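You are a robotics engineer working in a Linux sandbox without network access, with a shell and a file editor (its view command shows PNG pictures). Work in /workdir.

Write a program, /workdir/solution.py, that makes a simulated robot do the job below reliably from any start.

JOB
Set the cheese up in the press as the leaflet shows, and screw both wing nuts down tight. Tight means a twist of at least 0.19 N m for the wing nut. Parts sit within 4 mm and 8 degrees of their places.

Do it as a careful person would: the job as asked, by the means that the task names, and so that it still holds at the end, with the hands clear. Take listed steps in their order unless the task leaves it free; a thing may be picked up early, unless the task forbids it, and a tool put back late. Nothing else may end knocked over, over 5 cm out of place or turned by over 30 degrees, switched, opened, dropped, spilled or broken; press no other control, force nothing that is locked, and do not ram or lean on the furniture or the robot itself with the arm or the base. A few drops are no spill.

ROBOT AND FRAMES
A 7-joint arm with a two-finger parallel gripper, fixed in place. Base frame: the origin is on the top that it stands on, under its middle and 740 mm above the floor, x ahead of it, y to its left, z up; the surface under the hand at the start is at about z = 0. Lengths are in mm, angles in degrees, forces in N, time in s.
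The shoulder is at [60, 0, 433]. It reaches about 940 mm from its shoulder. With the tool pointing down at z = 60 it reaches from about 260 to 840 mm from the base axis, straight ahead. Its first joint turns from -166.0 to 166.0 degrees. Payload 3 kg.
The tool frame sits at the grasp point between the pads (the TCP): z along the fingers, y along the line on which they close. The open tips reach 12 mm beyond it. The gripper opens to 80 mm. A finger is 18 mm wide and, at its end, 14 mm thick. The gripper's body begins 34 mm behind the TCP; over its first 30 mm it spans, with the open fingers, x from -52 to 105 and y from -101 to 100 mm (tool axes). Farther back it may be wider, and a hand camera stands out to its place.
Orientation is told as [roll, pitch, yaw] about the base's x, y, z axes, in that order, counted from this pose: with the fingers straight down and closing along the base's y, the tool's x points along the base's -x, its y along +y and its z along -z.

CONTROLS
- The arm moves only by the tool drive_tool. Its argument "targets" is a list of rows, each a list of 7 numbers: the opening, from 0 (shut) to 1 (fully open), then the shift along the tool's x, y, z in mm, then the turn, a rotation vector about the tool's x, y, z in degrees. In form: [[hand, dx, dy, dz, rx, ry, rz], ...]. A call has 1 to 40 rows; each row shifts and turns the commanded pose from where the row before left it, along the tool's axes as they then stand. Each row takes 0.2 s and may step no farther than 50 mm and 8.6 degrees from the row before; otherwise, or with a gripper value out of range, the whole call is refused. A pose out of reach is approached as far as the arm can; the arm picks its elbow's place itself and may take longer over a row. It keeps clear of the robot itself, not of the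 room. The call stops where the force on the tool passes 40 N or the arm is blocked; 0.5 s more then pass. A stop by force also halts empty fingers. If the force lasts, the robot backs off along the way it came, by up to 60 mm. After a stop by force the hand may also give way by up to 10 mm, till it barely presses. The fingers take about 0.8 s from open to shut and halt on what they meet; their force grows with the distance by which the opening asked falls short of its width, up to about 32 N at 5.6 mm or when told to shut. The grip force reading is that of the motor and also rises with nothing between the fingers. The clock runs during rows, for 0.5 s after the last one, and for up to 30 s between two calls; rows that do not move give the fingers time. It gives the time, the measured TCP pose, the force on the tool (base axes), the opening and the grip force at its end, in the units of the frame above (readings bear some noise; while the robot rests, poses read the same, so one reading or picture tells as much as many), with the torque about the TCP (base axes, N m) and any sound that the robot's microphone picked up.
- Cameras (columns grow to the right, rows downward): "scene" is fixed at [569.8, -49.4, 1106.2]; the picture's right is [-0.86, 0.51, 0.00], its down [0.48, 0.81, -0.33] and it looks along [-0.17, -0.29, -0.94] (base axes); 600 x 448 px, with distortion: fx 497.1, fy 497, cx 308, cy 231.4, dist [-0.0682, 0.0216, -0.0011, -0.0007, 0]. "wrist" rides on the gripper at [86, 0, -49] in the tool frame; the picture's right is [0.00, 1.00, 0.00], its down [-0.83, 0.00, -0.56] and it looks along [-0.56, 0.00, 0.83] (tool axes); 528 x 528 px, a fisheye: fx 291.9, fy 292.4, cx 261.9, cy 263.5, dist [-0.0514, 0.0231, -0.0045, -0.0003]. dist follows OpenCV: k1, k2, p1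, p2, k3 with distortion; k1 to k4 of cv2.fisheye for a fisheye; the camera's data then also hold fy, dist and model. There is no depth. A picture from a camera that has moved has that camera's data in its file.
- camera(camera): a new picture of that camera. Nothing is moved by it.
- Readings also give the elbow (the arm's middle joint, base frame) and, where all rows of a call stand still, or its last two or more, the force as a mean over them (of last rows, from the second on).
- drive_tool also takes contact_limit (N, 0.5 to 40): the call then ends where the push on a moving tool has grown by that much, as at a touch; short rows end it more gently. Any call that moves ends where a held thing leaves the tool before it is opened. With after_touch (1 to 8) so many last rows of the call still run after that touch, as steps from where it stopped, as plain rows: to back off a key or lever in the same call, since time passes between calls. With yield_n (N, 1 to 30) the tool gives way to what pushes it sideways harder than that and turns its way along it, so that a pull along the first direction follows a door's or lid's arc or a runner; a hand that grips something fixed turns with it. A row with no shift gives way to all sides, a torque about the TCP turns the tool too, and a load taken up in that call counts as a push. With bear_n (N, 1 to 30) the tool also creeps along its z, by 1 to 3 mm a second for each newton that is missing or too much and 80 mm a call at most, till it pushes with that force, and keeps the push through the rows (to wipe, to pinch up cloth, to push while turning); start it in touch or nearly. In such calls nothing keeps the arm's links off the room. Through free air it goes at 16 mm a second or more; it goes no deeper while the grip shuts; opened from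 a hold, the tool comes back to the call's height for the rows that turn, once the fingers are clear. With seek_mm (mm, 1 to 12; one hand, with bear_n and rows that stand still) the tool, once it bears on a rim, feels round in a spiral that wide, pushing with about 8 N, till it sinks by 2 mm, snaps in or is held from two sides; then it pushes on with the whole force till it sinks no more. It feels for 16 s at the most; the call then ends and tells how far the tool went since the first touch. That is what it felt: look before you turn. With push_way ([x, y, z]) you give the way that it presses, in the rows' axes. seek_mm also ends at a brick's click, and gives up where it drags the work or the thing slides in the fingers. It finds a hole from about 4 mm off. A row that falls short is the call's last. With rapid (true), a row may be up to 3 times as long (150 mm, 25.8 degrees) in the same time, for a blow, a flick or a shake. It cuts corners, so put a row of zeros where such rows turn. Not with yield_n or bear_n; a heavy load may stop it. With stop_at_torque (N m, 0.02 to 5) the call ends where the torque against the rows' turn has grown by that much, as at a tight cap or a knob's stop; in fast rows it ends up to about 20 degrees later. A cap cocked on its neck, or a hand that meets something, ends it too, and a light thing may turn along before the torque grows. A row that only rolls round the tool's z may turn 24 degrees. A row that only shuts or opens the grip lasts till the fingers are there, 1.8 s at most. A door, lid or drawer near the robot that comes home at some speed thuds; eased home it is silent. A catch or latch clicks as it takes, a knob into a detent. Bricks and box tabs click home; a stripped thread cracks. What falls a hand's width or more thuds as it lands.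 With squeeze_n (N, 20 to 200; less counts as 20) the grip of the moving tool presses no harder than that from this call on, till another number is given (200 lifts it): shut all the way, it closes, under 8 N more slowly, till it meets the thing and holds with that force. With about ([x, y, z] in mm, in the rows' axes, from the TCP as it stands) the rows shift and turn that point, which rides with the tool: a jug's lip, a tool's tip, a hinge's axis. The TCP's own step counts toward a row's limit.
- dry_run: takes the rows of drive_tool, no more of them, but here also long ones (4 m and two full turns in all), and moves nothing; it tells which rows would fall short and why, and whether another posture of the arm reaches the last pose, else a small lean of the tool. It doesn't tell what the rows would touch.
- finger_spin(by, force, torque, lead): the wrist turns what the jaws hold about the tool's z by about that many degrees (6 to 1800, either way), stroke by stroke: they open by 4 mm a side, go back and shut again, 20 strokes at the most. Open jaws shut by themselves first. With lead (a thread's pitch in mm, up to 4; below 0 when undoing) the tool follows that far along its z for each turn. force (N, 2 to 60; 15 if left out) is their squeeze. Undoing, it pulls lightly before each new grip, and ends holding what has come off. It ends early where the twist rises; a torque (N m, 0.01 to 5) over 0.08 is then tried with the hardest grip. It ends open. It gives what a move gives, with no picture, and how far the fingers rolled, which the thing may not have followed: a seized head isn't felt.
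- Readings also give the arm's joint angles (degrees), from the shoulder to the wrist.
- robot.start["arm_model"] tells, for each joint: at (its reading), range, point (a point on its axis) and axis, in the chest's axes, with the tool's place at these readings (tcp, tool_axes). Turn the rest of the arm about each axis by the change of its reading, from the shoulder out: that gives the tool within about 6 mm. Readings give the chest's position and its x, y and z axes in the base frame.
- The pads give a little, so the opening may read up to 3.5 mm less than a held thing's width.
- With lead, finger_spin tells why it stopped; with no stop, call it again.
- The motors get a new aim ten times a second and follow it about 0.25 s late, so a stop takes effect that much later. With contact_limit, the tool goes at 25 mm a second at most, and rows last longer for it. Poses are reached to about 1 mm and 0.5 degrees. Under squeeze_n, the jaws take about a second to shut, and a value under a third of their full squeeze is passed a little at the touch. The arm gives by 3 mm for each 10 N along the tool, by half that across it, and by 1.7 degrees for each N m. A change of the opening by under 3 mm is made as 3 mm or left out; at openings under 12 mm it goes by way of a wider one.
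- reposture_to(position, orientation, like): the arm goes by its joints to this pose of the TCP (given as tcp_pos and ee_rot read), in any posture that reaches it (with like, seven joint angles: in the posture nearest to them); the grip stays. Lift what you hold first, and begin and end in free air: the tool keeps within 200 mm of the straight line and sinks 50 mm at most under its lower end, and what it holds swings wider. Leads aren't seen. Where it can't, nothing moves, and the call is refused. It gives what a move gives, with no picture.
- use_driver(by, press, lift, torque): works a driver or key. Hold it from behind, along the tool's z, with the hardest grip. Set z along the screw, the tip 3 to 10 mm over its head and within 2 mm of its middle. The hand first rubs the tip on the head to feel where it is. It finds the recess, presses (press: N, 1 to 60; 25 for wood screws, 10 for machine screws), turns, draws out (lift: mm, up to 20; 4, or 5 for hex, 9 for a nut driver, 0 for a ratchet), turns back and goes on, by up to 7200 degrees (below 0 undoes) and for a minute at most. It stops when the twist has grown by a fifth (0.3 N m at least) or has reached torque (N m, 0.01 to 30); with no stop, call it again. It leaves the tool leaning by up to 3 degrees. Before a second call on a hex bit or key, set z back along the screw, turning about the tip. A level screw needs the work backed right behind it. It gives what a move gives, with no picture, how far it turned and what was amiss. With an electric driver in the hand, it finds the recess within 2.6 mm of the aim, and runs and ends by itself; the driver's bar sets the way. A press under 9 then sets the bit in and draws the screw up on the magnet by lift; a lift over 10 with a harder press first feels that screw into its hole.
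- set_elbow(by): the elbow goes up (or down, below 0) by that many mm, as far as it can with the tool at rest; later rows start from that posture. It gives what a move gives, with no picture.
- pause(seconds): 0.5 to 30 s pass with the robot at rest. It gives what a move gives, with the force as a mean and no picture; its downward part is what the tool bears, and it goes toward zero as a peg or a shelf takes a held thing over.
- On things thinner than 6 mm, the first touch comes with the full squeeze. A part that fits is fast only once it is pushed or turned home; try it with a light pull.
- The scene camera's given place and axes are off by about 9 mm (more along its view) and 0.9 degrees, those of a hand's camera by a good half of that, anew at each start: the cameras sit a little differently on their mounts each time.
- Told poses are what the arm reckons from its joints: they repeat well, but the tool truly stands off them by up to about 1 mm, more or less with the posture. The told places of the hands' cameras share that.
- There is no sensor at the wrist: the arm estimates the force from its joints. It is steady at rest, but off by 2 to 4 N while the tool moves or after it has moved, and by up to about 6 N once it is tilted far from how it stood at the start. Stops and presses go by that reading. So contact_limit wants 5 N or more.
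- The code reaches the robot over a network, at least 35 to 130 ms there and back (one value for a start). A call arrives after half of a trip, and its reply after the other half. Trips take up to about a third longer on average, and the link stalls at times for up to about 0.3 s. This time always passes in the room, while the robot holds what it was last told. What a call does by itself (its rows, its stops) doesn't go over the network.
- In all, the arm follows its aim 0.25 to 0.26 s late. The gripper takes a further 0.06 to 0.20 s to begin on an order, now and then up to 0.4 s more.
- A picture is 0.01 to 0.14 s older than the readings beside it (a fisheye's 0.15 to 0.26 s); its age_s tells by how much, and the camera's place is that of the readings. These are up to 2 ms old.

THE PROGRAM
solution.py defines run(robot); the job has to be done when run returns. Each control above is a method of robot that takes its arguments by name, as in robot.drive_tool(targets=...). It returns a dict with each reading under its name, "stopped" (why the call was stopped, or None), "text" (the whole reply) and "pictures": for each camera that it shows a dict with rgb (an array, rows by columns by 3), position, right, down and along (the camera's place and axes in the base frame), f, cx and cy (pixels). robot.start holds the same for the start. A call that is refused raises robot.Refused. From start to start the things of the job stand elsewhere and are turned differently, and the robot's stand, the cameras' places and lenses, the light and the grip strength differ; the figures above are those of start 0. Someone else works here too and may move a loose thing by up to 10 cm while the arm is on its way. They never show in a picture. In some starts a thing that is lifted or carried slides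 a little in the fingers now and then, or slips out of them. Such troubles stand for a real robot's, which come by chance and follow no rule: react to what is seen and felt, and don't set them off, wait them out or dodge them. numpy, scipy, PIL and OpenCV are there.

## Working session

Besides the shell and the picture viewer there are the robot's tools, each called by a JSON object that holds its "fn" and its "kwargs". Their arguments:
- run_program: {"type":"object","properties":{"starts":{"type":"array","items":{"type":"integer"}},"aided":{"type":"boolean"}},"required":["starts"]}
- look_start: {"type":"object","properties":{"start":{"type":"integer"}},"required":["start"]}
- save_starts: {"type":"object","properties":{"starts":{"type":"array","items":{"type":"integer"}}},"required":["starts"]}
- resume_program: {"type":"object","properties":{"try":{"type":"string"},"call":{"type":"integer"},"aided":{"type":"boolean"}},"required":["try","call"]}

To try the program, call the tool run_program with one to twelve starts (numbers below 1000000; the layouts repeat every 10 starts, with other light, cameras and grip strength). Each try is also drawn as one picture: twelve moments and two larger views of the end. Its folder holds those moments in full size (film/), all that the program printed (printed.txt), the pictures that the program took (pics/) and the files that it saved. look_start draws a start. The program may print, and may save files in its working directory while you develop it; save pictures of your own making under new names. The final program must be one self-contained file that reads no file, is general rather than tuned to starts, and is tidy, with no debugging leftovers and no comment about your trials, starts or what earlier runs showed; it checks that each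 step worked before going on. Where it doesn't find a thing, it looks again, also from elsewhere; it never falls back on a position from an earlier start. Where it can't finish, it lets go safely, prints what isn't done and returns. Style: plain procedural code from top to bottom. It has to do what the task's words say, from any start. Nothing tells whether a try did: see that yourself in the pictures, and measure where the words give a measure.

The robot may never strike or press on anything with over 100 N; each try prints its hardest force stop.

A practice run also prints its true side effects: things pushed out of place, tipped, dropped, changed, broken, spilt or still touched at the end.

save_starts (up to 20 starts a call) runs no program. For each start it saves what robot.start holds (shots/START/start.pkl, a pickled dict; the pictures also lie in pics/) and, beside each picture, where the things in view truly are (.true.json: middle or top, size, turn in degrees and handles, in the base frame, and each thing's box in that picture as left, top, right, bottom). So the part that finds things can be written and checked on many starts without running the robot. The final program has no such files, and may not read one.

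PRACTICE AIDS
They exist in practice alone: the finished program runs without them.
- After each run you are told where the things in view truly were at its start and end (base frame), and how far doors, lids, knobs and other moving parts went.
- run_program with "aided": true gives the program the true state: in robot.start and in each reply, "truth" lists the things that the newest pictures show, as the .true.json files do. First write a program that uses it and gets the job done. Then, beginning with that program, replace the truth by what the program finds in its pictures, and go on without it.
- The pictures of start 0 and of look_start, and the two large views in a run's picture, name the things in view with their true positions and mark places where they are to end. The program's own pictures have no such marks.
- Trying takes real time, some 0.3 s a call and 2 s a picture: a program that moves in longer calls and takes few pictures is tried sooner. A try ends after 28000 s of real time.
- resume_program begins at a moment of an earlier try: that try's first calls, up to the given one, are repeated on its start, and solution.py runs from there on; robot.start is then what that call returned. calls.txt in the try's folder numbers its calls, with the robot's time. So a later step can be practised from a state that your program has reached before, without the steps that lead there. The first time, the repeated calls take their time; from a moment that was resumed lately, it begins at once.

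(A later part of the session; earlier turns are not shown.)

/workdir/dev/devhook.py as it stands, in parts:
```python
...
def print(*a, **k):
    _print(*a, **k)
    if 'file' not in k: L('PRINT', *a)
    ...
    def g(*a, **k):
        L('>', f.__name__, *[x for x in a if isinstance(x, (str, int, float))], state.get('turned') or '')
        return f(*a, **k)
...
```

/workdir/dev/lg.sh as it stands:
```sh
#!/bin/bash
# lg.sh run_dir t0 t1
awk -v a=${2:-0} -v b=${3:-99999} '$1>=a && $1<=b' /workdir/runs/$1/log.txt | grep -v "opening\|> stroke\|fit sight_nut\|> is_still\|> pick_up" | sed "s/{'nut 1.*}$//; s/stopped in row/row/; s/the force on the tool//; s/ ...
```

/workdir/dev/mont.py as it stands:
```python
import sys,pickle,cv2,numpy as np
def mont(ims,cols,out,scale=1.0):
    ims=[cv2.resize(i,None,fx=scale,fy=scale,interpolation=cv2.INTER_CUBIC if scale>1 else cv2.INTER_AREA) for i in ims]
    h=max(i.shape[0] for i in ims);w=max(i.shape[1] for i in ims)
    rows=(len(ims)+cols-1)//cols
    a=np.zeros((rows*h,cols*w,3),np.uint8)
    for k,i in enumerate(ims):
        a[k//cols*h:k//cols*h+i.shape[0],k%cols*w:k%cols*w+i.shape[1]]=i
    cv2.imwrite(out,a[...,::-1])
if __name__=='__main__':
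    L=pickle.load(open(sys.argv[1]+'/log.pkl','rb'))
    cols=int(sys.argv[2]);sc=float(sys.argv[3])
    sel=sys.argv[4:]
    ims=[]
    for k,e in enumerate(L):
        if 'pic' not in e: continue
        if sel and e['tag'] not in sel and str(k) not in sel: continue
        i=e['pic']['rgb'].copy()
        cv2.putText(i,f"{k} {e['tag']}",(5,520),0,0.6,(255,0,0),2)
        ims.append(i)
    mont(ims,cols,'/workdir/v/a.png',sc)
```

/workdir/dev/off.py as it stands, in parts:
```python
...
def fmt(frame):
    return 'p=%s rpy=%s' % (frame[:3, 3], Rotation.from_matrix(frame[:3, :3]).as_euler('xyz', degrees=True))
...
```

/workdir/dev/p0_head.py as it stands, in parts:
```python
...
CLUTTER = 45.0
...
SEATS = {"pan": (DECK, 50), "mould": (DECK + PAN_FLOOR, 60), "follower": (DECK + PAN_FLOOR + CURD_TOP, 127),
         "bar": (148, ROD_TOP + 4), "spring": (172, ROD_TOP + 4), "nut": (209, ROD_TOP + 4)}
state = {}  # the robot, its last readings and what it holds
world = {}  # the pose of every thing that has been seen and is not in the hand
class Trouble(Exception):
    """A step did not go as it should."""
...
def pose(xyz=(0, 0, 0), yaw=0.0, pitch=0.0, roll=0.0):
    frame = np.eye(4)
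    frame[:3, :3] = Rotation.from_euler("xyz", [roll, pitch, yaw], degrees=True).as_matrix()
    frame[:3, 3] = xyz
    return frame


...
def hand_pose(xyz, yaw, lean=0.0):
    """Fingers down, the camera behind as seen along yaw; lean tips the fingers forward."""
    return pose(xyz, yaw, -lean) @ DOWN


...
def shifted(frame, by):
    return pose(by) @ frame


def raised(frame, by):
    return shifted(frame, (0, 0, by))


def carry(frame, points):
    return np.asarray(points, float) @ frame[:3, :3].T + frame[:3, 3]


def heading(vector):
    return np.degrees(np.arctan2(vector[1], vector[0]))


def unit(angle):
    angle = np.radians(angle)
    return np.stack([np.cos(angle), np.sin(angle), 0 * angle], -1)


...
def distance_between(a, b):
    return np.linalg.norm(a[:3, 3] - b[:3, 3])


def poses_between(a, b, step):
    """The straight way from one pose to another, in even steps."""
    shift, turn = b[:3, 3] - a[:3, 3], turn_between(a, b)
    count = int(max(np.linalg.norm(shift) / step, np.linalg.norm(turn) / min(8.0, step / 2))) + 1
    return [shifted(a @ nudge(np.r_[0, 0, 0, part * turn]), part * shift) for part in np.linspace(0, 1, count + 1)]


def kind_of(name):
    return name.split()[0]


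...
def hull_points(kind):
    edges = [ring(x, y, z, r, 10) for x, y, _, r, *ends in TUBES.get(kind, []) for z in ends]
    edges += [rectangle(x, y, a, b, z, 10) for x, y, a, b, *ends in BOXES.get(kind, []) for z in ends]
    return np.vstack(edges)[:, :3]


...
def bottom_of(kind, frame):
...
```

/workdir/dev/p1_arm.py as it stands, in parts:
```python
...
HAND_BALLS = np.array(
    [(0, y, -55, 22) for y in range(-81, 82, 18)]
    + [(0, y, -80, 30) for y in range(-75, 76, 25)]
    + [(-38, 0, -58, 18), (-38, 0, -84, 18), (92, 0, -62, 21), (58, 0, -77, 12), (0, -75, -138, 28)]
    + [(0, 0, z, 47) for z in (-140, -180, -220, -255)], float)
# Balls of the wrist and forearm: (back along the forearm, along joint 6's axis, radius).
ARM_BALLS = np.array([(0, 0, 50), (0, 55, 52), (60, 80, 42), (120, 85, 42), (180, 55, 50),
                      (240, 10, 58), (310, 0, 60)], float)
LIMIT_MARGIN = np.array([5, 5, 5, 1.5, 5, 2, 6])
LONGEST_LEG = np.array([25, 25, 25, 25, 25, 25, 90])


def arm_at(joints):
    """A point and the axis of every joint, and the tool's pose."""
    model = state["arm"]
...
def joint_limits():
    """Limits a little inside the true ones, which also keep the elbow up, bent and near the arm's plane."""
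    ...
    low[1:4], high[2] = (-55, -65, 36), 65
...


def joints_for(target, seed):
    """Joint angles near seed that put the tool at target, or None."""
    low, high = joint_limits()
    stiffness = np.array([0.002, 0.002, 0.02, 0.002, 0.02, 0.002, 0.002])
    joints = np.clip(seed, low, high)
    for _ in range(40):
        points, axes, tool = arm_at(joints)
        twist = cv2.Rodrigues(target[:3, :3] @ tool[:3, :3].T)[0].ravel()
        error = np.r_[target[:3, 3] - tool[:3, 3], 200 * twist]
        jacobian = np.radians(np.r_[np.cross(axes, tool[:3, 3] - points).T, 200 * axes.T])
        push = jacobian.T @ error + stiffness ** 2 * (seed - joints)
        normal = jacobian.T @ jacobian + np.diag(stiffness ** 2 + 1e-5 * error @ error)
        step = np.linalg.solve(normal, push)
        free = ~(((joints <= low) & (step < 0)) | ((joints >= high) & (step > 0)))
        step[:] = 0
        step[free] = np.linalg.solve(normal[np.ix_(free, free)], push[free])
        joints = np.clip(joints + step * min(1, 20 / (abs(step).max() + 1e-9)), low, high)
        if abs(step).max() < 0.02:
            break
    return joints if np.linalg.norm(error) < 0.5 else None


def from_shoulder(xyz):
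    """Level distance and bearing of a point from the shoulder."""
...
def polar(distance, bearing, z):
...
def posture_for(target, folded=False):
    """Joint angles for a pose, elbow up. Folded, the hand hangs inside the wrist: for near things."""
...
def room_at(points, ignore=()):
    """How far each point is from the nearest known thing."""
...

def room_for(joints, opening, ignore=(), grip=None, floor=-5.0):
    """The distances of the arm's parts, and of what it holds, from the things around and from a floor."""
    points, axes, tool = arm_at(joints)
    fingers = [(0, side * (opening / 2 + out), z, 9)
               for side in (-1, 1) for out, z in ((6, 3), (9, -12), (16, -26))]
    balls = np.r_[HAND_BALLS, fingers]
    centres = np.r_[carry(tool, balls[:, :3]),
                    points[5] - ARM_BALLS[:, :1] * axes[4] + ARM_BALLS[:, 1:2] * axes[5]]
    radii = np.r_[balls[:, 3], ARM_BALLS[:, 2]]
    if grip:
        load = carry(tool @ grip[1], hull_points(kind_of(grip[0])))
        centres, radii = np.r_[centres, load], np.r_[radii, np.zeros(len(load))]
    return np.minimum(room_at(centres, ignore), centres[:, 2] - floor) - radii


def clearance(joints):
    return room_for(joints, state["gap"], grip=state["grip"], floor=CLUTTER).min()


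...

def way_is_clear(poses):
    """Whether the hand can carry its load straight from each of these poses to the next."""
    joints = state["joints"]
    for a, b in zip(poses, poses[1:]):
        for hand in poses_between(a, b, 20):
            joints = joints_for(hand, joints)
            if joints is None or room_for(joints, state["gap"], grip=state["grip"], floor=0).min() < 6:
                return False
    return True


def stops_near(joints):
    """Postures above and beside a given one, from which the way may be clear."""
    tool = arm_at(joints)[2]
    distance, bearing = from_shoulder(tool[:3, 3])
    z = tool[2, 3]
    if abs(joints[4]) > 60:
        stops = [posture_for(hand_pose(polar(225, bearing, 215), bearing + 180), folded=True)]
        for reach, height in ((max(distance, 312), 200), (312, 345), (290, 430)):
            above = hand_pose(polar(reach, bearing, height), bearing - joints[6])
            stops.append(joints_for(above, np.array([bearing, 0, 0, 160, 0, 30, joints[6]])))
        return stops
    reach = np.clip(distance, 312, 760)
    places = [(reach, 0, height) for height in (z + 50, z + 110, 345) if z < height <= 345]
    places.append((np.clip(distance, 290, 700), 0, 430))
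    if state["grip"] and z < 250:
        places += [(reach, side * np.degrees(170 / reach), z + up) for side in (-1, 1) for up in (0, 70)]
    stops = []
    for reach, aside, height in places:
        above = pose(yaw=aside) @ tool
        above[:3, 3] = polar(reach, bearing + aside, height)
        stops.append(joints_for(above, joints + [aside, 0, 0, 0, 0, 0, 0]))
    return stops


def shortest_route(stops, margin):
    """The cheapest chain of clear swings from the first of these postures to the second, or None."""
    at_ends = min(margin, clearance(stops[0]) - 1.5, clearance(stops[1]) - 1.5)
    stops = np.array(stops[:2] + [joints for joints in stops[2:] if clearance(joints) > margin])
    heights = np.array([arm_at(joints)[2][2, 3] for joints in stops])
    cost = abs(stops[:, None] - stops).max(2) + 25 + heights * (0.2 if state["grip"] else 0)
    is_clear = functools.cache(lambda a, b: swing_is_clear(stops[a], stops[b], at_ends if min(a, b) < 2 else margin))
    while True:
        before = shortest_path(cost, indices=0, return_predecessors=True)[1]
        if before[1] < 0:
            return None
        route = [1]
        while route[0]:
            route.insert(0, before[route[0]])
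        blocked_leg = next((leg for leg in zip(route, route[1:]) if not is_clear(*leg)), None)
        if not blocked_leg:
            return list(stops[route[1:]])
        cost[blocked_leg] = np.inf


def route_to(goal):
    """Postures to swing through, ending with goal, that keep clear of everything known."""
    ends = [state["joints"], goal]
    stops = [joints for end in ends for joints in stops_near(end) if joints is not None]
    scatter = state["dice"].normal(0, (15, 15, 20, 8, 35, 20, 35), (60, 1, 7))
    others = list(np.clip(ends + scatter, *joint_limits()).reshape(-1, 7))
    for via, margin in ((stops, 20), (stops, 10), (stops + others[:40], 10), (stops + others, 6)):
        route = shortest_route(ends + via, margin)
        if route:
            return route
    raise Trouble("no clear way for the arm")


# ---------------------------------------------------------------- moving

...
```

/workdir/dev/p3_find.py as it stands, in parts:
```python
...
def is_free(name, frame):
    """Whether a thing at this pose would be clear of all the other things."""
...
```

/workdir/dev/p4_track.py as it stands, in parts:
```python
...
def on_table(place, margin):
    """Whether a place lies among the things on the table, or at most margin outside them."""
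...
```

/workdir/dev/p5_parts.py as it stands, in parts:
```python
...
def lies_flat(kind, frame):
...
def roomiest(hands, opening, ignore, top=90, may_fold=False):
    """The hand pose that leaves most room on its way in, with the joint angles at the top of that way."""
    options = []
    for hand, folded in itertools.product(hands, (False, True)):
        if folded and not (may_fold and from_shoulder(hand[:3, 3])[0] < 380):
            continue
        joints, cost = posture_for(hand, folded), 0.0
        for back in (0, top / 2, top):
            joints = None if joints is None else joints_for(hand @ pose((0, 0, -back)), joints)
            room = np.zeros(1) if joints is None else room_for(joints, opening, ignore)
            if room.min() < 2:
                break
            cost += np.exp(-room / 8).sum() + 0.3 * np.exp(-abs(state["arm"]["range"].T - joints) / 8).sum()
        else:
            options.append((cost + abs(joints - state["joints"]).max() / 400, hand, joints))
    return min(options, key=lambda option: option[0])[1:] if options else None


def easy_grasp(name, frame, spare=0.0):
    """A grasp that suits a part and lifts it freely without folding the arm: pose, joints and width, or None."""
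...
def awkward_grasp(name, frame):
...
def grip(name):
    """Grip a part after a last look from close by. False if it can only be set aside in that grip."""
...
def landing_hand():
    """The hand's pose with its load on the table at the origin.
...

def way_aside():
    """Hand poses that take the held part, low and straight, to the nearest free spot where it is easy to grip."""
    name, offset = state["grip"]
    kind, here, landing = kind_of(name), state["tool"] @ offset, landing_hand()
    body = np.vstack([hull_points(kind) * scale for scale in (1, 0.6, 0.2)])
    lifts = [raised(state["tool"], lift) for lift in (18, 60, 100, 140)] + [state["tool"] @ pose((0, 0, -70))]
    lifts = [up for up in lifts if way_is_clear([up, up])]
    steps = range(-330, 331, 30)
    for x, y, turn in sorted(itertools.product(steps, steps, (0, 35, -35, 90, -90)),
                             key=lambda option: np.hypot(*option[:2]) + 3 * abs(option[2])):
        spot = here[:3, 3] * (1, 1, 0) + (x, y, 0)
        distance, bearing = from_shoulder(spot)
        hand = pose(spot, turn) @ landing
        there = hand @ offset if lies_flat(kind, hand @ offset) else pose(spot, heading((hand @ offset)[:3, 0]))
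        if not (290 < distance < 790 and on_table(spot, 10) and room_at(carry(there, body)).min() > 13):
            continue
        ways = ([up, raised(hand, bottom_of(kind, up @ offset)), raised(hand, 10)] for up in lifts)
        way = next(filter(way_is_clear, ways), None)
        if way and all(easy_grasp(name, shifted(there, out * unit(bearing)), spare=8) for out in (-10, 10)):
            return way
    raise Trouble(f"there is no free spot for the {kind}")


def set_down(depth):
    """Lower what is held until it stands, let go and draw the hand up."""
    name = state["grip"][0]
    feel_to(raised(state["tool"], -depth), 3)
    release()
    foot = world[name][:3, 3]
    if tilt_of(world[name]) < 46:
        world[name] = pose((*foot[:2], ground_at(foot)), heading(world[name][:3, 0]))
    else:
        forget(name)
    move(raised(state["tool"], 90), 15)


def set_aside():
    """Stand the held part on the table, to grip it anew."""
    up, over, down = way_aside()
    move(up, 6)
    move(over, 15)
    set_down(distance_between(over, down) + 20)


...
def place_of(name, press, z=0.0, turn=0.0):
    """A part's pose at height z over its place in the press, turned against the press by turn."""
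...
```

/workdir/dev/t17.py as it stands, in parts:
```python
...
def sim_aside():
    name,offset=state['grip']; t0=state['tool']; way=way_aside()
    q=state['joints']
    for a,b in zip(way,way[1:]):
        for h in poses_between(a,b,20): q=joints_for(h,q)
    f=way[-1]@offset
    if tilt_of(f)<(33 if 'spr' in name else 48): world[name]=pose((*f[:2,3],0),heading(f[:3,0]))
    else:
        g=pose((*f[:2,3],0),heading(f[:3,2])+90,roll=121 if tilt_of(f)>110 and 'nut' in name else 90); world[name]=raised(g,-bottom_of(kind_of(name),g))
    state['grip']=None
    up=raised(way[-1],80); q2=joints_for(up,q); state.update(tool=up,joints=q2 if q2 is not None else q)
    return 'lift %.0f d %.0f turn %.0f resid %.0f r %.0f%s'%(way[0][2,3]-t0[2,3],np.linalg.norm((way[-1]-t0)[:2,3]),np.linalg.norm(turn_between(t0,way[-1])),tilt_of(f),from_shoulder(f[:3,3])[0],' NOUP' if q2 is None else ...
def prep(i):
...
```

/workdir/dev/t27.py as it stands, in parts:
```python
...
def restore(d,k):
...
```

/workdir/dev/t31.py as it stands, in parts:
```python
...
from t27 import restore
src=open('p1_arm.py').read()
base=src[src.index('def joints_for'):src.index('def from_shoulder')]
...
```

```bash
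cd /workdir/dev; python3 - <<'E'
import re
s=open('p1_arm.py').read()
s=s.replace('''ARM_BALLS = np.array([(0, 0, 50), (0, 55, 52), (60, 80, 42), (120, 85, 42), (180, 55, 50),
                      (240, 10, 58), (310, 0, 60)], float)
''','''ARM_BALLS = np.array([(0, 0, 50), (0, 55, 52), (0, 80, 52), (60, 80, 44), (120, 85, 42), (180, 55, 50),
                      (240, 10, 58), (310, 0, 60)], float)
BULK = len(HAND_BALLS) + len(ARM_BALLS)
''')
s=s.replace('''LONGEST_LEG = np.array([25, 25, 25, 25, 25, 25, 90])
''','''LONGEST_LEG = np.array([25, 25, 25, 25, 25, 25, 90])
# How unwilling each joint is to turn: in a posture of our choice, and as the arm itself goes along a straight way.
CHOSEN = np.array([0.002, 0.002, 0.02, 0.002, 0.02, 0.002, 0.002])
STRAIGHT = np.full(7, 0.01)
''')
s=s.replace('def joints_for(target, seed):','def joints_for(target, seed, stiffness=CHOSEN):')
s=s.replace('''    stiffness = np.array([0.002, 0.002, 0.02, 0.002, 0.02, 0.002, 0.002])
''','')
old=s[s.index('def room_for'):s.index('def clearance')]
new='''def room_for(joints, opening, ignore=(), grip=None, floor=-5.0):
    """The distances of the arm's bulk, its fingers and what they hold from the things around and from a floor."""
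    points, axes, tool = arm_at(joints)
    fingers = [(0, side * (opening / 2 + out), z, 9)
               for side in (-1, 1) for out, z in ((6, 3), (9, -12), (16, -26))]
    balls = np.r_[HAND_BALLS, fingers]
    centres = np.r_[points[5] - ARM_BALLS[:, :1] * axes[4] + ARM_BALLS[:, 1:2] * axes[5], carry(tool, balls[:, :3])]
    radii = np.r_[ARM_BALLS[:, 2], balls[:, 3]]
    if grip:
        load = carry(tool @ grip[1], hull_points(kind_of(grip[0])))
        centres, radii = np.r_[centres, load], np.r_[radii, np.zeros(len(load))]
    return np.minimum(room_at(centres, ignore), centres[:, 2] - floor) - radii


'''
s=s.replace(old,new)
old=s[s.index('def way_is_clear'):s.index('def stops_near')]
new='''def tightness_of(way, most=0.8):
    """How tight it gets, from 0 (ample room) to most, when the hand carries its load straight from pose to pose.

    The farther the arm has gone, the less sure its posture is, and the more room it wants. A tighter way gives inf.
    """
    joints, tightness = state["joints"], 0.0
    for a, b in zip([state["tool"]] + way, way):
        for hand in poses_between(a, b, 20)[1:]:
            joints = joints_for(hand, joints, STRAIGHT)
            if joints is None or np.isin(joints, joint_limits())[[0, 1, 2, 4, 6]].any():
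                return np.inf
            room = room_for(joints, state["gap"] + 16, grip=state["grip"], floor=-np.inf)
            ample = np.where(np.arange(len(room)) < BULK, 30.0, 12.0)
            wanted = np.minimum(ample, 0.3 * distance_between(state["tool"], hand))
            tightness = max(tightness, ((wanted - room) / ample).max())
            if tightness > most:
                return np.inf
    return tightness


'''
s=s.replace(old,new)
open('p1_arm.py','w').write(s)

s=open('p5_parts.py').read()
s=s.replace("joints_for(hand @ pose((0, 0, -back)), joints)\n","joints_for(hand @ pose((0, 0, -back)), joints, STRAIGHT)\n")
old=s[s.index('def way_aside'):s.index('def set_down')]
new='''def way_aside():
    """Hand poses that take the held part, low and straight, to a near free spot where it is easy to grip."""
    name, offset = state["grip"]
    kind, here, landing = kind_of(name), state["tool"] @ offset, landing_hand()
    body = np.vstack([hull_points(kind) * scale for scale in (1, 0.6, 0.2)])
    lifts = [raised(state["tool"], lift) for lift in (45 if kind in ("spring", "nut") else 18, 70, 105, 140)]
    lifts = [up for up in lifts + [state["tool"] @ pose((0, 0, -70))] if tightness_of([up]) < 1]
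    steps, best, least = range(-330, 331, 30), None, np.inf
    options = itertools.product(steps, steps, (0, 35, -35, 90, -90))
    for effort, x, y, turn in sorted((np.hypot(x, y) + 3 * abs(turn), x, y, turn) for x, y, turn in options):
        spot = here[:3, 3] * (1, 1, 0) + (x, y, 0)
        distance, bearing = from_shoulder(spot)
        hand = pose(spot, turn) @ landing
        there = hand @ offset if lies_flat(kind, hand @ offset) else pose(spot, heading((hand @ offset)[:3, 0]))
        if not (290 < distance < 790 and on_table(spot, 10) and room_at(carry(there, body)).min() > 13):
            continue
        is_handy = functools.cache(lambda: all(easy_grasp(name, shifted(there, out * unit(bearing)), spare=8)
                                               for out in (-10, 10)))
        for up in lifts:
            way = [up, raised(hand, bottom_of(kind, up @ offset)), hand, raised(hand, 90)]
            cost = effort + distance_between(state["tool"], up)
            if cost < least:
                cost += 600 * tightness_of(way, min(0.8, (least - cost) / 600))
            if cost < least and is_handy():
                best, least = way[:3], cost
    if best is None:
        raise Trouble(f"there is no free spot for the {kind}")
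    return best


'''
s=s.replace(old,new)
s=s.replace("set_down(distance_between(over, down) + 20)","set_down(distance_between(over, down) + 10)")
open('p5_parts.py','w').write(s)
s=open('t17.py').read()
s=s.replace("""    q=state['joints']
    for a,b in zip(way,way[1:]):
        for h in poses_between(a,b,20): q=joints_for(h,q)
""","""    q=q0=state['joints']; tg=tightness_of(way+[raised(way[-1],90)])
    for a,b in zip([t0]+way,way):
        for h in poses_between(a,b,20)[1:]: q=joints_for(h,q,STRAIGHT)
""")
s=s.replace("return 'lift","return 'tight %.2f q %s -> %s '%(tg,q0.round().astype(int),q.round().astype(int))+'lift")
open('t17.py','w').write(s)
E
python3 -c "
from off import *
print(state['arm']['range'].T)"; time python3 t17.py
```

```text
[[-164.  -99. -164.    6. -164.  -33. -209.]
 [ 164.   99.  164.  174.  164.  179.  119.]]
layout 10
    follower r 834 ('awk23', 0, 1) tight 0.00 q [-36  84  -1  45  -1  28   6] -> [-37  68  -1  78  -1  11   5] lift 18 d 67 turn 0 resid 0 r 769 (0, 0, 1) 2.1s
    spring 2 r 199 ('awk0', 1, 1) tight 0.00 q [-21  37  -6 152 158  10  19] -> [-39  47  10 121 149 -14  21] lift 45 d 175 turn 0 resid 0 r 374 (0, 0, 1) 2.4s
    nut 2 r 221 ('awk0', 1, 1) tight 0.02 q [ -5  40  -5 148 156   8  67] -> [-43  54  17 110 140 -22  59] lift 45 d 212 turn 0 resid 0 r 423 (0, 0, 1) 1.7s
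layout 11
    follower r 840 ('awk23', 0, 1) tight 0.00 q [-41  88   0  38   0  31  -2] -> [-40  66   0  83   0   9  -2] lift 18 d 85 turn 0 resid 0 r 755 (0, 0, 1) 2.3s
    bar r 244 ('awk0', 1, 2) tight 0.00 q [-66  42  -1 139 153   1  -4] -> [-81  45   5 131 145  -6  -6] lift 18 d 67 turn 0 resid 0 r 301 (0, 0, 1) 1.4s
    spring 2 r 213 ('awk0', 1, 1) tight 0.00 q [-19  37  -5 150 158   8   0] -> [-33  50  11 115 152 -18   2] lift 45 d 190 turn 0 resid 0 r 398 (0, 0, 1) 3.0s
    nut 2 r 214 ('awk0', 1, 1) tight 0.00 q [  0  40  -6 149 157   9  49] -> [-35  51  15 116 140 -18  44] lift 45 d 192 turn 0 resid 0 r 399 (0, 0, 1) 1.5s
layout 12
    follower r 855 ('awk35', 0, 1) tight 0.00 q [10 88 -3 43 -1 14  6] -> [14 68 -5 84  0 -8  8] lift 18 d 90 turn 0 resid 0 r 767 (0, 0, 1) 2.1s
    bar r 231 ('awk0', 1, 1) tight 0.00 q [-29  42  -2 141 154   3   7] -> [-42  45   5 130 147  -6   6] lift 18 d 67 turn 0 resid 0 r 295 (0, 0, 1) 1.0s
    spring 2 r 197 ('awk0', 1, 2) tight 0.00 q [ 30  37  -6 152 158  10  59] -> [ 14  46   8 124 150 -12  62] lift 45 d 162 turn 0 resid 0 r 358 (0, 0, 2) 2.4s
    nut 2 r 197 ('awk0', 1, 1) tight 0.00 q [ 51  40  -7 151 158  12  50] -> [ 15  48   7 121 154 -12  63] lift 45 d 180 turn 35 resid 0 r 364 (0, 0, 2) 2.7s
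layout 13
    follower r 814 ('awk15', 0, 1) tight 0.00 q [-32  81  -2  48  -1  36   9] -> [-31  69  -2  71  -1  25  10] lift 18 d 42 turn 0 resid 0 r 773 (0, 0, 1) 2.1s
    bar r 217 ('awk0', 1, 1) tight 0.00 q [-49  42  -3 142 154   4  47] -> [-73  47  10 124 142 -12  43] lift 18 d 120 turn 0 resid 0 r 326 (0, 0, 1) 1.2s
    spring 2 r 220 ('awk0', 1, 1) tight 0.04 q [  1  38  -4 149 157   7  -6] -> [-23  51  14 113 147 -20  -9] lift 45 d 190 turn 0 resid 0 r 409 (0, 0, 1) 3.1s
layout 14
    follower r 848 ('awk31', 0, 1) tight 0.00 q [-39  88  -3  42  -2  19   9] -> [-37  68  -5  83  -2  -2  10] lift 18 d 85 turn 0 resid 0 r 764 (0, 0, 1) 2.5s
    spring 2 r 207 ('awk0', 1, 2) tight 0.00 q [-26  37  -5 151 158   9  34] -> [-36  46   8 122 153 -13  38] lift 45 d 162 turn 0 resid 0 r 363 (0, 0, 2) 2.8s
    nut 2 r 196 ('awk0', 1, 1) tight 0.00 q [ -4  40  -7 152 158  12  39] -> [-43  57  20 103 140 -26  32] lift 45 d 258 turn 0 resid 0 r 451 (0, 0, 1) 3.4s
layout 15
    follower r 816 ('awk15', 0, 1) tight 0.00 q [ 0 82  1 47  1 37 -5] -> [ 0 66  1 77  1 22 -5] lift 18 d 60 turn 0 resid 0 r 756 (0, 0, 1) 2.4s
    bar r 243 ('awk0', 1, 2) tight 0.00 q [-32  42  -1 140 154   2 -12] -> [-45  44   3 133 146  -4 -14] lift 18 d 60 turn 0 resid 0 r 291 (0, 0, 1) 1.4s
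    spring 2 r 224 ('awk0', 1, 2) tight 0.00 q [  6  38  -4 148 157   6  71] -> [-32  41   1 138 130  -1  64] lift 45 d 180 turn 0 resid 0 r 306 (0, 0, 1) 4.2s
    nut 2 r 203 ('awk0', 1, 1) tight 0.00 q [ 28  40  -7 151 157  11  30] -> [ -8  46 -24 146 117  19  21] lift 45 d 272 turn 0 resid 0 r 292 (0, 0, 1) 2.8s
layout 16
    follower r 791 ('awk15', 0, 1) tight 0.00 q [ 4 73 -2 62 -1 29  9] -> [ 4 67 -2 75 -1 23  9] lift 18 d 30 turn 0 resid 0 r 761 (0, 0, 1) 1.6s
    bar r 234 ('awk0', 1, 1) tight 0.00 q [-34  42  -1 140 153   2   9] -> [-46  45   6 129 147  -7   8] lift 18 d 67 turn 0 resid 0 r 300 (0, 0, 1) 1.1s
    spring 2 r 236 ('awk0', 1, 1) tight 0.00 q [ 28  38  -3 146 156   5 -75] -> [  5  43   5 133 143  -5 -79] lift 45 d 108 turn 0 resid 0 r 317 (0, 0, 2) 1.6s
    nut 2 r 251 ('awk0', 1, 1) tight 0.00 q [ 42  40  -2 143 155   4  61] -> [  9  53  16 112 142 -21  51] lift 45 d 180 turn 0 resid 0 r 417 (0, 0, 1) 1.1s
layout 17
    follower r 851 ('awk31', 0, 1) tight 0.00 q [ 8 90  3 39  2 21 -9] -> [ 8 68  4 84  2 -2 -9] lift 18 d 90 turn 0 resid 0 r 763 (0, 0, 1) 2.5s
layout 18
    follower r 859 ('awk35', 0, 1) tight 0.00 q [17 91 -3 38 -1 16  7] -> [22 69 -6 82  0 -6 10] lift 18 d 90 turn 0 resid 0 r 773 (0, 0, 1) 2.2s
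    bar r 210 ('awk0', 1, 1) tight 0.00 q [-12  41  -3 143 155   5  21] -> [-17  45   5 128 153  -7  24] lift 18 d 90 turn 0 resid 0 r 293 (0, 0, 1) 1.0s
    spring 2 r 227 ('awk0', 1, 2) tight 0.00 q [ 44  38  -4 148 157   6  71] -> [ 24  50  12 115 149 -18  69] lift 45 d 175 turn 0 resid 0 r 402 (0, 0, 2) 3.0s
    nut 2 r 238 ('awk0', 1, 1) tight 0.00 q [ 60  40  -4 145 155   6  59] -> [ 26  51   9 113 156 -17  66] lift 45 d 182 turn 35 resid 0 r 399 (0, 0, 2) 2.6s
layout 19
    follower r 849 ('awk31', 0, 1) tight 0.00 q [  4  91 -12  36  -8  27  38] -> [ 19  69 -20  83  -9   5  49] lift 18 d 108 turn 0 resid 0 r 759 (0, 0, 1) 3.6s
    bar r 236 ('awk0', 1, 1) tight 0.00 q [-30  42  -1 140 153   2   6] -> [-43  45   5 129 147  -7   4] lift 18 d 67 turn 0 resid 0 r 300 (0, 0, 1) 1.0s
    spring 2 r 202 ('awk0', 1, 2) tight 0.00 q [ 20  37  -6 152 158  10  57] -> [ 13  47   7 122 156 -13  62] lift 45 d 175 turn 0 resid 0 r 366 (0, 0, 2) 3.2s
    nut 2 r 199 ('awk0', 1, 1) tight 0.00 q [ 40  40  -7 151 158  11  47] -> [ -2  47 -26 146 116  21  31] lift 70 d 300 turn 0 resid 0 r 294 (0, 0, 1) 3.1s
real	1m24.366s
user	1m24.379s
sys	0m0.136s
```

```bash
cd /workdir/dev; python3 - <<'E'
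s=open('p1_arm.py').read()
s=s.replace("if joints is None or np.isin(joints, joint_limits())[[0, 1, 2, 4, 6]].any():","if joints is None or (joints == joint_limits()).any() or abs(joints - state[\"joints\"])[[2, 4]].max() > 33:")
open('p1_arm.py','w').write(s)
E
time python3 t17.py | grep -v follower; ./lg.sh 024_start69 340 400 220
```

```text
layout 10
    spring 2 r 199 ('awk0', 1, 1) tight 0.00 q [-21  37  -6 152 158  10  19] -> [-39  47  10 121 149 -14  21] lift 45 d 175 turn 0 resid 0 r 374 (0, 0, 1) 2.3s
    nut 2 r 221 ('awk0', 1, 1) tight 0.02 q [ -5  40  -5 148 156   8  67] -> [-43  54  17 110 140 -22  59] lift 45 d 212 turn 0 resid 0 r 423 (0, 0, 1) 1.6s
layout 11
    bar r 244 ('awk0', 1, 2) tight 0.00 q [-66  42  -1 139 153   1  -4] -> [-81  45   5 131 145  -6  -6] lift 18 d 67 turn 0 resid 0 r 301 (0, 0, 1) 1.3s
    spring 2 r 213 ('awk0', 1, 1) tight 0.00 q [-19  37  -5 150 158   8   0] -> [-33  50  11 115 152 -18   2] lift 45 d 190 turn 0 resid 0 r 398 (0, 0, 1) 2.8s
    nut 2 r 214 ('awk0', 1, 1) tight 0.00 q [  0  40  -6 149 157   9  49] -> [-35  51  15 116 140 -18  44] lift 45 d 192 turn 0 resid 0 r 399 (0, 0, 1) 1.4s
layout 12
    bar r 231 ('awk0', 1, 1) tight 0.00 q [-29  42  -2 141 154   3   7] -> [-42  45   5 130 147  -6   6] lift 18 d 67 turn 0 resid 0 r 295 (0, 0, 1) 1.1s
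    spring 2 r 197 ('awk0', 1, 2) tight 0.00 q [ 30  37  -6 152 158  10  59] -> [ 14  46   8 124 150 -12  62] lift 45 d 162 turn 0 resid 0 r 358 (0, 0, 2) 2.5s
    nut 2 r 197 ('awk0', 1, 1) tight 0.00 q [ 51  40  -7 151 158  12  50] -> [ 15  48   7 121 154 -12  63] lift 45 d 180 turn 35 resid 0 r 364 (0, 0, 2) 2.8s
layout 13
    bar r 217 ('awk0', 1, 1) tight 0.00 q [-49  42  -3 142 154   4  47] -> [-73  47  10 124 142 -12  43] lift 18 d 120 turn 0 resid 0 r 326 (0, 0, 1) 1.2s
    spring 2 r 220 ('awk0', 1, 1) tight 0.04 q [  1  38  -4 149 157   7  -6] -> [-23  51  14 113 147 -20  -9] lift 45 d 190 turn 0 resid 0 r 409 (0, 0, 1) 3.0s
layout 14
    spring 2 r 207 ('awk0', 1, 2) tight 0.00 q [-26  37  -5 151 158   9  34] -> [-36  46   8 122 153 -13  38] lift 45 d 162 turn 0 resid 0 r 363 (0, 0, 2) 2.6s
    nut 2 r 196 ('awk0', 1, 1) tight 0.00 q [ -4  40  -7 152 158  12  39] -> [-40  49   8 119 154 -14  52] lift 45 d 192 turn 35 resid 0 r 377 (0, 0, 2) 3.9s
layout 15
    bar r 243 ('awk0', 1, 2) tight 0.00 q [-32  42  -1 140 154   2 -12] -> [-45  44   3 133 146  -4 -14] lift 18 d 60 turn 0 resid 0 r 291 (0, 0, 1) 1.4s
    spring 2 r 224 ('awk0', 1, 2) tight 0.00 q [  6  38  -4 148 157   6  71] -> [-32  41   1 138 130  -1  64] lift 45 d 180 turn 0 resid 0 r 306 (0, 0, 1) 4.1s
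    nut 2 r 203 ('awk0', 1, 1) tight 0.17 q [ 28  40  -7 151 157  11  30] -> [  0  49  12 119 142 -15  30] lift 45 d 180 turn 0 resid 0 r 381 (0, 0, 1) 2.9s
layout 16
    bar r 234 ('awk0', 1, 1) tight 0.00 q [-34  42  -1 140 153   2   9] -> [-46  45   6 129 147  -7   8] lift 18 d 67 turn 0 resid 0 r 300 (0, 0, 1) 1.2s
    spring 2 r 236 ('awk0', 1, 1) tight 0.00 q [ 28  38  -3 146 156   5 -75] -> [  5  43   5 133 143  -5 -79] lift 45 d 108 turn 0 resid 0 r 317 (0, 0, 2) 1.7s
    nut 2 r 251 ('awk0', 1, 1) tight 0.00 q [ 42  40  -2 143 155   4  61] -> [  9  53  16 112 142 -21  51] lift 45 d 180 turn 0 resid 0 r 417 (0, 0, 1) 1.2s
layout 17
layout 18
    bar r 210 ('awk0', 1, 1) tight 0.00 q [-12  41  -3 143 155   5  21] -> [-17  45   5 128 153  -7  24] lift 18 d 90 turn 0 resid 0 r 293 (0, 0, 1) 1.0s
    spring 2 r 227 ('awk0', 1, 2) tight 0.00 q [ 44  38  -4 148 157   6  71] -> [ 24  50  12 115 149 -18  69] lift 45 d 175 turn 0 resid 0 r 402 (0, 0, 2) 3.0s
    nut 2 r 238 ('awk0', 1, 1) tight 0.00 q [ 60  40  -4 145 155   6  59] -> [ 26  51   9 113 156 -17  66] lift 45 d 182 turn 35 resid 0 r 399 (0, 0, 2) 2.5s
layout 19
    bar r 236 ('awk0', 1, 1) tight 0.00 q [-30  42  -1 140 153   2   6] -> [-43  45   5 129 147  -7   4] lift 18 d 67 turn 0 resid 0 r 300 (0, 0, 1) 1.0s
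    spring 2 r 202 ('awk0', 1, 2) tight 0.00 q [ 20  37  -6 152 158  10  57] -> [ 13  47   7 122 156 -13  62] lift 45 d 175 turn 0 resid 0 r 366 (0, 0, 2) 3.3s
    nut 2 r 199 ('awk0', 1, 1) tight 0.40 q [ 40  40  -7 151 158  11  47] -> [ 11  49  12 120 141 -15  47] lift 45 d 182 turn 0 resid 0 r 380 (0, 0, 2) 7.2s
 344.6 drive feel_to 10 : p=[288.1, -313.7, 19.4] rot=[0.0, -0.1, 87.9] F=[-0.3, -0.6, 0.3] gap=65.2 q=[-54, 41, 0, 147, 0, -8, -142] 
 347.5 look 34 grip p=[ 288. -313.6 19.5] rpy=[ 0. -0.1 88. ] gap 41.9
 347.5 fit_near sits_in_hand bar p=[ 290. -275.8 1.1] rpy=[ 0. -0.1 87.8] 0.49 change p=[-0.3 -1.3 1.1] rpy=[ 0. -0.1 -0.2] 
 351.4 > aim bar 
 361.1 travelled: p=[548.2, -58.2, 273.8] rot=[0.2, 0.1, 1.9] F=[0.8, -0.8, -2.2] gap=41.9 q=[-10, 5, 3, 139, 0, 36, -9] 
 363.0 look 35 aim p=[547.8 -58.6 258.1] rpy=[0. 0. 1.9] gap 41.9
 363.0 fit_near sits_in_hand bar p=[584.9 -58.5 236.9] rpy=[-0. 3.4 1.5] 0.73 change p=[-0.7 -0.5 -2.8] rpy=[-0. 3.4 -0.2] 
 363.0 fit_near sits_in_hand bar p=[584.5 -58.5 236.9] rpy=[-0. 3.4 1.4] 0.72 change p=[-0.3 -0. 0. ] rpy=[ 0. -0. -0.] 
 363.0 fit check_press press p=[541.5 -59. 0. ] rpy=[0. 0. 1.9] 0.83 change p=[0.3 0.3 0. ] rpy=[0. 0. 0.3] 
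 363.0 fit aim press near p=[541.5 -59.5 0. ] rpy=[0. 0. 1.6] 0.92 change p=[ 0.3 -0.3 0. ] rpy=[0. 0. 0.] 
 369.8 > lead_in bar 
 372.8 drive feel_to 12 : p=[503.9, -60.0, 230.6] rot=[-0.1, -3.4, 2.3] F=[0.2, 0.7, -3.5] gap=41.9 q=[-10, 4, 3, 150, 1, 22, -11] 
 378.2 drive feel_to 23 : p=[503.1, -59.5, 168.4] rot=[-0.1, -3.6, 2.3] F=[-0.3, 0.6, -1.9] gap=41.9 q=[-8, 15, 0, 149, 2, 12, -12] row 23: touch
 381.0 > check_seat bar 
 382.1 look 36 check_seat p=[503.2 -60.2 278.3] rpy=[-0.1 -3.6 2.3] gap 57.8
 382.1 fit check_press press p=[541.4 -60. 0. ] rpy=[0. 0. 1.6] 0.95 change p=[ 0.2 -0.8 0. ] rpy=[0. 0. 0.] 
 382.1 fit_near check_seat bar p=[542. -59.5 149.7] rpy=[0.1 0.3 1.9] 0.90 change p=[0.6 0.5 1.7] rpy=[0.1 0.3 0.1] 
 382.1 > grip spring 1 
 386.9 SWING FAILED to [-17.2 -45.7 38.1 164.9 52. 46.1 -8.7]: p=[441.5, 79.9, 371.4] rot=[12.4, -10.4, -7.6] F=[0.4, 1.1, -1.0] gap=57.8 q=[-13, -32, 25, 160, 34, 40, -9] 
 386.9 PRINT Mishap: the arm cannot swing there (it found no way there; nothing moved).
 386.9 > back_off 
 391.1 drive back_off 7 {'contact_limit': 20}: p=[440.8, 79.8, 431.2] rot=[12.4, -10.3, -7.6] F=[-1.2, 0.0, -0.8] gap=57.8 q=[-14, -38, 22, 155, 30, 51, -6] 
 391.1 > search_for spring 1 
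 393.6 travelled: p=[374.0, 15.0, 209.7] rot=[0.2, -0.1, 2.9] F=[0.8, 0.1, 0.3] gap=57.8 q=[3, -9, 0, 172, 1, 17, -1] 
 394.7 look 37 look_round p=[374. 15. 209.9] rpy=[ 0.2 -0.1 2.8] gap 57.8
 397.7 travelled: p=[374.1, 14.9, 209.6] rot=[-0.1, -0.1, 87.8] F=[-1.0, -0.3, -0.4] gap=57.8 q=[5, -9, -3, 172, -1, 17, -84] 
 398.8 look 38 look_round p=[374.1 14.9 209.6] rpy=[-0.1 -0.1 87.7] gap 57.8
real	1m28.294s
user	1m28.312s
sys	0m0.114s
```

```bash
cd /workdir/dev; cat > t32.py <<'E'
from off import *
from t27 import restore
d='/workdir/runs/024_start69'
v=restore(d,36); state['grip']=None
world['bar']=place_of('bar',world['press'],148)
name='spring 1'; print(fmt(world[name]),from_shoulder(world[name][:3,3]), from_shoulder(world['press'][:3,3]))
print(easy_grasp(name,world[name]))
hand,q,w=easy_grasp(name,world[name]) or awkward_grasp(name,world[name])
print(q,clearance(q),state['joints'],clearance(state['joints']))
S=[state['joints'],q]+[j for e in (state['joints'],q) for j in stops_near(e)]
for j in S: print(None if j is None else (j.round(),arm_at(j)[2][:3,3].round(),round(clearance(j))))
S=[j for j in S if j is not None]
for a in S: print([int(min(clearance(j) for j in np.linspace(a,b,40))) for b in S])
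print(route_to(q))
E
python3 t32.py
```

```text
p=[261.61  10.01  10.  ] rpy=[0. 0. 0.] (np.float64(201.86128577014642), np.float64(2.8430811574313513)) (np.float64(484.8321636556622), np.float64(-7.019895396558777))
None
[  7.39  17.11   6.01 159.43 153.48  -3.97  69.6 ] 55.51156086065929 [ -7.4  -3.2  -0.5 149.5   1.   30.1 -11. ] 76.78587366993989
(array([ -7.,  -3.,  -0., 150.,   1.,  30., -11.]), array([503., -61., 278.]), 77)
(array([  7.,  17.,   6., 159., 153.,  -4.,  70.]), array([262.,  10., 126.]), 56)
(array([ -8., -10.,  -0., 148.,   1.,  39., -11.]), array([503., -61., 328.]), 115)
(array([ -8., -12.,  -0., 147.,   1.,  41., -11.]), array([503., -61., 345.]), 129)
(array([ -8., -19.,  -0., 140.,   1.,  55., -11.]), array([503., -61., 430.]), 208)
None
(array([  3.,  -7.,  -0., 172.,   0.,  15.,  70.]), array([372.,  15., 200.]), 57)
(array([  3., -37.,  -0., 167.,   0.,  50.,  70.]), array([372.,  15., 345.]), 144)
(array([  3., -49.,  -0., 161.,   0.,  68.,  70.]), array([350.,  14., 430.]), 98)
[76, -21, 76, 76, 76, 8, 71, 76]
[-21, 55, -19, -16, -17, -13, 2, 3]
[76, -19, 115, 115, 115, 26, 107, 98]
[76, -16, 115, 129, 129, 30, 118, 98]
[76, -17, 115, 129, 208, 44, 143, 98]
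[8, -13, 26, 30, 44, 56, 56, 56]
[71, 2, 107, 118, 143, 56, 143, 98]
[76, 3, 98, 98, 98, 56, 98, 98]
[array([-17.18, -45.73,  38.13, 164.94,  52.01,  46.07,  -8.66]), array([  7.39,  17.11,   6.01, 159.43, 153.48,  -3.97,  69.6 ])]
```

```bash
cd /workdir/dev; cat >> t32.py <<'E'
def who(j):
    W=dict(world); out=[]
    for n in W:
        r=room_for(j,state['gap'],ignore=[m for m in W if m!=n],floor=-999); out.append((round(r.min()),n,int(r.argmin())))
    r=room_for(j,state['gap'],floor=CLUTTER); out.append((round(r.min()),'all',int(r.argmin())))
    return sorted(out)[:2]
for a in S[5:]:
    print(a.round())
    for j in np.linspace(a,q,9): print('   ',j.round(),arm_at(j)[2][:3,3].round(),who(j))
for r,z in ((225,215),(225,190),(240,215),(260,215),(260,190),(280,215)):
    j=posture_for(hand_pose(polar(r,3,z),183),True); print(r,z,None if j is None else (j.round(),round(clearance(j))))
E
python3 t32.py | tail -38
```

```text
[76, 3, 98, 98, 98, 56, 98, 98]
[array([-17.18, -45.73,  38.13, 164.94,  52.01,  46.07,  -8.66]), array([  7.39,  17.11,   6.01, 159.43, 153.48,  -3.97,  69.6 ])]
[  3.  -7.  -0. 172.   0.  15.  70.]
    [  3.  -7.  -0. 172.   0.  15.  70.] [372.  15. 200.] [(57, 'all', 25), (57, 'press', 25)]
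    [  3.  -4.   1. 170.  19.  13.  70.] [381.  10. 194.] [(48, 'all', 25), (48, 'press', 25)]
    [  4.  -1.   2. 169.  38.  10.  70.] [385.   0. 186.] [(22, 'all', 16), (22, 'press', 16)]
    [  5.   2.   2. 167.  58.   8.  70.] [382. -11. 176.] [(-10, 'all', 17), (-10, 'press', 17)]
    [  5.   5.   3. 166.  77.   6.  70.] [369. -21. 165.] [(8, 'all', 17), (8, 'press', 17)]
    [  6.   8.   4. 164.  96.   3.  70.] [349. -27. 154.] [(36, 'all', 17), (36, 'bar', 17)]
    [  6.  11.   5. 163. 115.   1.  70.] [323. -24. 143.] [(29, 'all', 27), (29, 'bar', 27)]
    [  7.  14.   5. 161. 134.  -2.  70.] [292. -13. 133.] [(27, 'all', 27), (27, 'bar', 27)]
    [  7.  17.   6. 159. 153.  -4.  70.] [262.  10. 126.] [(56, 'all', 27), (56, 'bar', 27)]
[  3. -37.  -0. 167.   0.  50.  70.]
    [  3. -37.  -0. 167.   0.  50.  70.] [372.  15. 345.] [(144, 'all', 7), (144, 'stand', 7)]
    [  3. -30.   1. 166.  19.  43.  70.] [392.  48. 327.] [(147, 'all', 37), (147, 'press', 37)]
    [  4. -23.   2. 165.  38.  37.  70.] [413.  64. 309.] [(130, 'all', 25), (130, 'press', 25)]
    [  5. -17.   2. 164.  58.  30.  70.] [428.  64. 284.] [(104, 'all', 25), (104, 'press', 25)]
    [  5. -10.   3. 163.  77.  23.  70.] [431.  51. 252.] [(64, 'all', 17), (64, 'press', 17)]
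    [  6.  -3.   4. 162.  96.  16.  70.] [416.  32. 214.] [(9, 'all', 17), (9, 'press', 17)]
    [  6.   4.   5. 161. 115.  10.  70.] [380.  14. 177.] [(28, 'all', 37), (28, 'bar', 37)]
    [  7.  10.   5. 160. 134.   3.  70.] [327.   5. 146.] [(30, 'all', 27), (30, 'press', 27)]
    [  7.  17.   6. 159. 153.  -4.  70.] [262.  10. 126.] [(56, 'all', 27), (56, 'bar', 27)]
[  3. -49.  -0. 161.   0.  68.  70.]
    [  3. -49.  -0. 161.   0.  68.  70.] [350.  14. 430.] [(98, 'all', 7), (98, 'stand', 7)]
    [  3. -41.   1. 161.  19.  59.  70.] [381.  66. 407.] [(124, 'all', 7), (124, 'stand', 7)]
    [  4. -33.   2. 161.  38.  50.  70.] [414.  96. 386.] [(157, 'all', 7), (157, 'stand', 7)]
    [  5. -24.   2. 160.  58.  41.  70.] [443. 103. 355.] [(169, 'all', 25), (169, 'press', 25)]
    [  5. -16.   3. 160.  77.  32.  70.] [459.  90. 312.] [(128, 'all', 25), (128, 'press', 25)]
    [  6.  -8.   4. 160.  96.  23.  70.] [451.  64. 257.] [(55, 'all', 17), (55, 'press', 17)]
    [  6.   1.   5. 160. 115.  14.  70.] [413.  35. 200.] [(8, 'all', 17), (8, 'press', 17)]
    [  7.   9.   5. 160. 134.   5.  70.] [347.  14. 153.] [(29, 'all', 27), (29, 'press', 27)]
    [  7.  17.   6. 159. 153.  -4.  70.] [262.  10. 126.] [(56, 'all', 27), (56, 'bar', 27)]
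225 215 None
225 190 (array([-38.,   9.,  48., 157., 159., -18.,  27.]), 81)
240 215 None
260 215 (array([-49.,  10.,  59., 151., 159., -25.,  25.]), 78)
260 190 (array([-28.,  12.,  37., 151., 159., -21.,  25.]), 66)
280 215 (array([-41.,  12.,  50., 147., 159., -27.,  24.]), 75)
```

```bash
cd /workdir/dev; python3 - <<'E'
s=open('p1_arm.py').read()
old=s[s.index('def stops_near'):s.index('def shortest_route')]
new='''def stops_near(joints):
    """Postures above and beside a given one, from which the way may be clear."""
    tool = arm_at(joints)[2]
    distance, bearing = from_shoulder(tool[:3, 3])
    z = tool[2, 3]
    if abs(joints[4]) > 60:
        unfolded = [joints_for(hand_pose(polar(reach, bearing, height), bearing - joints[6]),
                               np.array([bearing, 0, 0, 160, 0, 30, joints[6]]))
                    for reach, height in ((max(distance, 312), 200), (312, 280), (312, 345))]
        return [np.clip(stop + (swivel, 0, 0, 0, 0, 0, roll), *joint_limits())
                for stop in [joints] + unfolded if stop is not None
                for swivel, roll in ((0, 0), (0, 60), (0, -60), (30, 0), (-30, 0))]
    reach = np.clip(distance, 312, 760)
    places = [(reach, 0, height) for height in (z + 50, z + 110, 345) if z < height <= 345]
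    places.append((np.clip(distance, 340, 700), 0, 430))
    if state["grip"] and z < 250:
        places += [(reach, side * np.degrees(170 / reach), z + up) for side in (-1, 1) for up in (0, 70)]
    stops = []
    for reach, aside, height in places:
        above = pose(yaw=aside) @ tool
        above[:3, 3] = polar(reach, bearing + aside, height)
        stops.append(joints_for(above, joints + [aside, 0, 0, 0, 0, 0, 0]))
    return [stop for stop in stops if stop is not None]


'''
s=s.replace(old,new)
old=s[s.index('def route_to'):s.index('# ---------------------------------------------------------------- moving')]
new='''def route_to(goal):
    """Postures to swing through, ending with goal, that keep clear of everything known."""
    ends = [state["joints"], goal]
    stops = stops_near(ends[0]) + stops_near(goal)
    scatter = state["dice"].normal(0, (15, 12, 10, 8, 20, 15, 35), (60, 1, 7))
    others = list(np.clip(ends + scatter, *joint_limits()).reshape(-1, 7))
    for via, margin in ((stops, 20), (stops, 10), (stops + others[:40], 10), (stops + others, 6)):
        route = shortest_route(ends + via, margin)
        if route:
            return route
    raise Trouble("no clear way for the arm")


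'''
s=s.replace(old,new)
open('p1_arm.py','w').write(s)
E
cat > t33.py <<'E'
from off import *
import off
from t17 import prep
rng=np.random.default_rng(1)
_sr=off.shortest_route
def sr(stops,m):
    off.LAST=(len(stops),m); return _sr(stops,m)
off.shortest_route=sr
import collections
C=collections.Counter()
for i in range(10,20):
    prep(i)
    for n in ('pan','mould','follower','bar','spring 1'): world[n]=place_of(n,world['press'],SEATS[kind_of(n)][0])
    b=from_shoulder(world['press'][:3,3])[1]
    for k in range(8):
        world['spring 2']=pose(polar(rng.uniform(185,270),b+rng.uniform(-50,50),0))
        if not is_free('spring 2',world['spring 2']): continue
        q=posture_for(hand_pose(world['spring 1'][:3,3]*(1,1,0)+(0,0,300),b)); state.update(joints=q,tool=arm_at(q)[2],gap=40)
        try: hand,g,w=easy_grasp('spring 2',world['spring 2']) or awkward_grasp('spring 2',world['spring 2'])
        except Trouble: C['unreach']+=1; print(i,'unreach',from_shoulder(world['spring 2'][:3,3]),b); continue
        t=time.time()
        try: r=route_to(g); key=(abs(g[4])>60,off.LAST[0]>45,off.LAST[1],len(r))
        except Trouble: key='none'; r=[]
        C[key]+=1
        if key=='none' or key[1] or key[2]<20 or time.time()-t>3: print(i,key,'%.1fs'%(time.time()-t),[x.round().astype(int).tolist() for x in r])
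print(C)
E
python3 t32.py | sed -n '/^\[array/p'; time python3 t33.py
```

```text
[array([ 37.39,  17.11,   6.01, 159.43, 153.48,  -3.97,  69.6 ]), array([  7.39,  17.11,   6.01, 159.43, 153.48,  -3.97,  69.6 ])]
Counter({(np.True_, False, 20, 1): 19, (np.False_, False, 20, 2): 18, (np.True_, False, 20, 2): 15, (np.False_, False, 20, 1): 2})
real	0m22.426s
user	0m22.440s
sys	0m0.123s
```

```bash
cd /workdir/runs; python3 - <<'E'
import glob,re,numpy as np
R=[]
for d in sorted(glob.glob('02[234]_*')):
    tag=None
    for l in open(d+'/log.txt'):
        m=re.match(r'\s*([\d.]+) look (\d+) (\w+)',l)
        if m: tag=(m[2],m[3])
        m=re.match(r'\s*([\d.]+)\s+fit check_press press .*?\] (\d\.\d\d) change p=\[(.*?)\] rpy=\[(.*?)\]',l)
        if m:
            p=np.array(m[3].split(),float); r=np.array(m[4].split(),float)
            R.append((d,tag,float(m[2]),np.hypot(np.linalg.norm(p),100*np.radians(r[2]))))
print(len(R))
S=np.array([r[2] for r in R]); D=np.array([r[3] for r in R])
print(np.percentile(S,[1,5,25,50]),np.percentile(D,[50,90,95,99]))
for r in R:
    if r[2]<0.55 or r[3]>3: print(r[0],r[1],r[2],round(r[3],1))
E
```

```text
358
[0.3728 0.54   0.8    0.88  ] [0.67082039 1.93847062 2.66038853 6.55646574]
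022_start40 ('10', 'aim') 0.54 2.6
022_start41 ('11', 'aim') 0.54 10.8
023_start55 ('10', 'aim') 0.54 1.2
023_start56 ('10', 'aim') 0.46 7.0
023_start57 ('10', 'aim') 0.54 2.4
023_start59 ('10', 'aim') 0.54 0.7
023_start60 ('10', 'aim') 0.5 6.2
024_start61 ('10', 'aim') 0.52 1.8
024_start63 ('10', 'aim') 0.52 0.5
024_start63 ('24', 'aim') 0.39 1.7
024_start63 ('28', 'aim') 0.39 2.9
024_start63 ('35', 'aim') 0.46 2.0
024_start63 ('38', 'aim') 0.35 5.9
024_start63 ('42', 'aim') 0.4 7.5
024_start63 ('46', 'aim') 0.35 7.8
024_start65 ('11', 'aim') 0.5 0.8
024_start66 ('32', 'aim') 0.92 5.2
024_start66 ('44', 'check_seat') 0.94 3.3
024_start66 ('55', 'aim') 0.79 3.0
024_start66 ('57', 'sight_nut') 0.96 3.4
024_start66 ('59', 'sight_nut') 0.97 4.5
024_start67 ('10', 'aim') 0.52 0.7
024_start68 ('10', 'aim') 0.52 1.9
024_start68 ('29', 'aim') 0.18 5.8
024_start69 ('10', 'aim') 0.52 4.4
024_start69 ('49', 'aim') 0.13 5.5
024_start70 ('10', 'aim') 0.52 6.0
```

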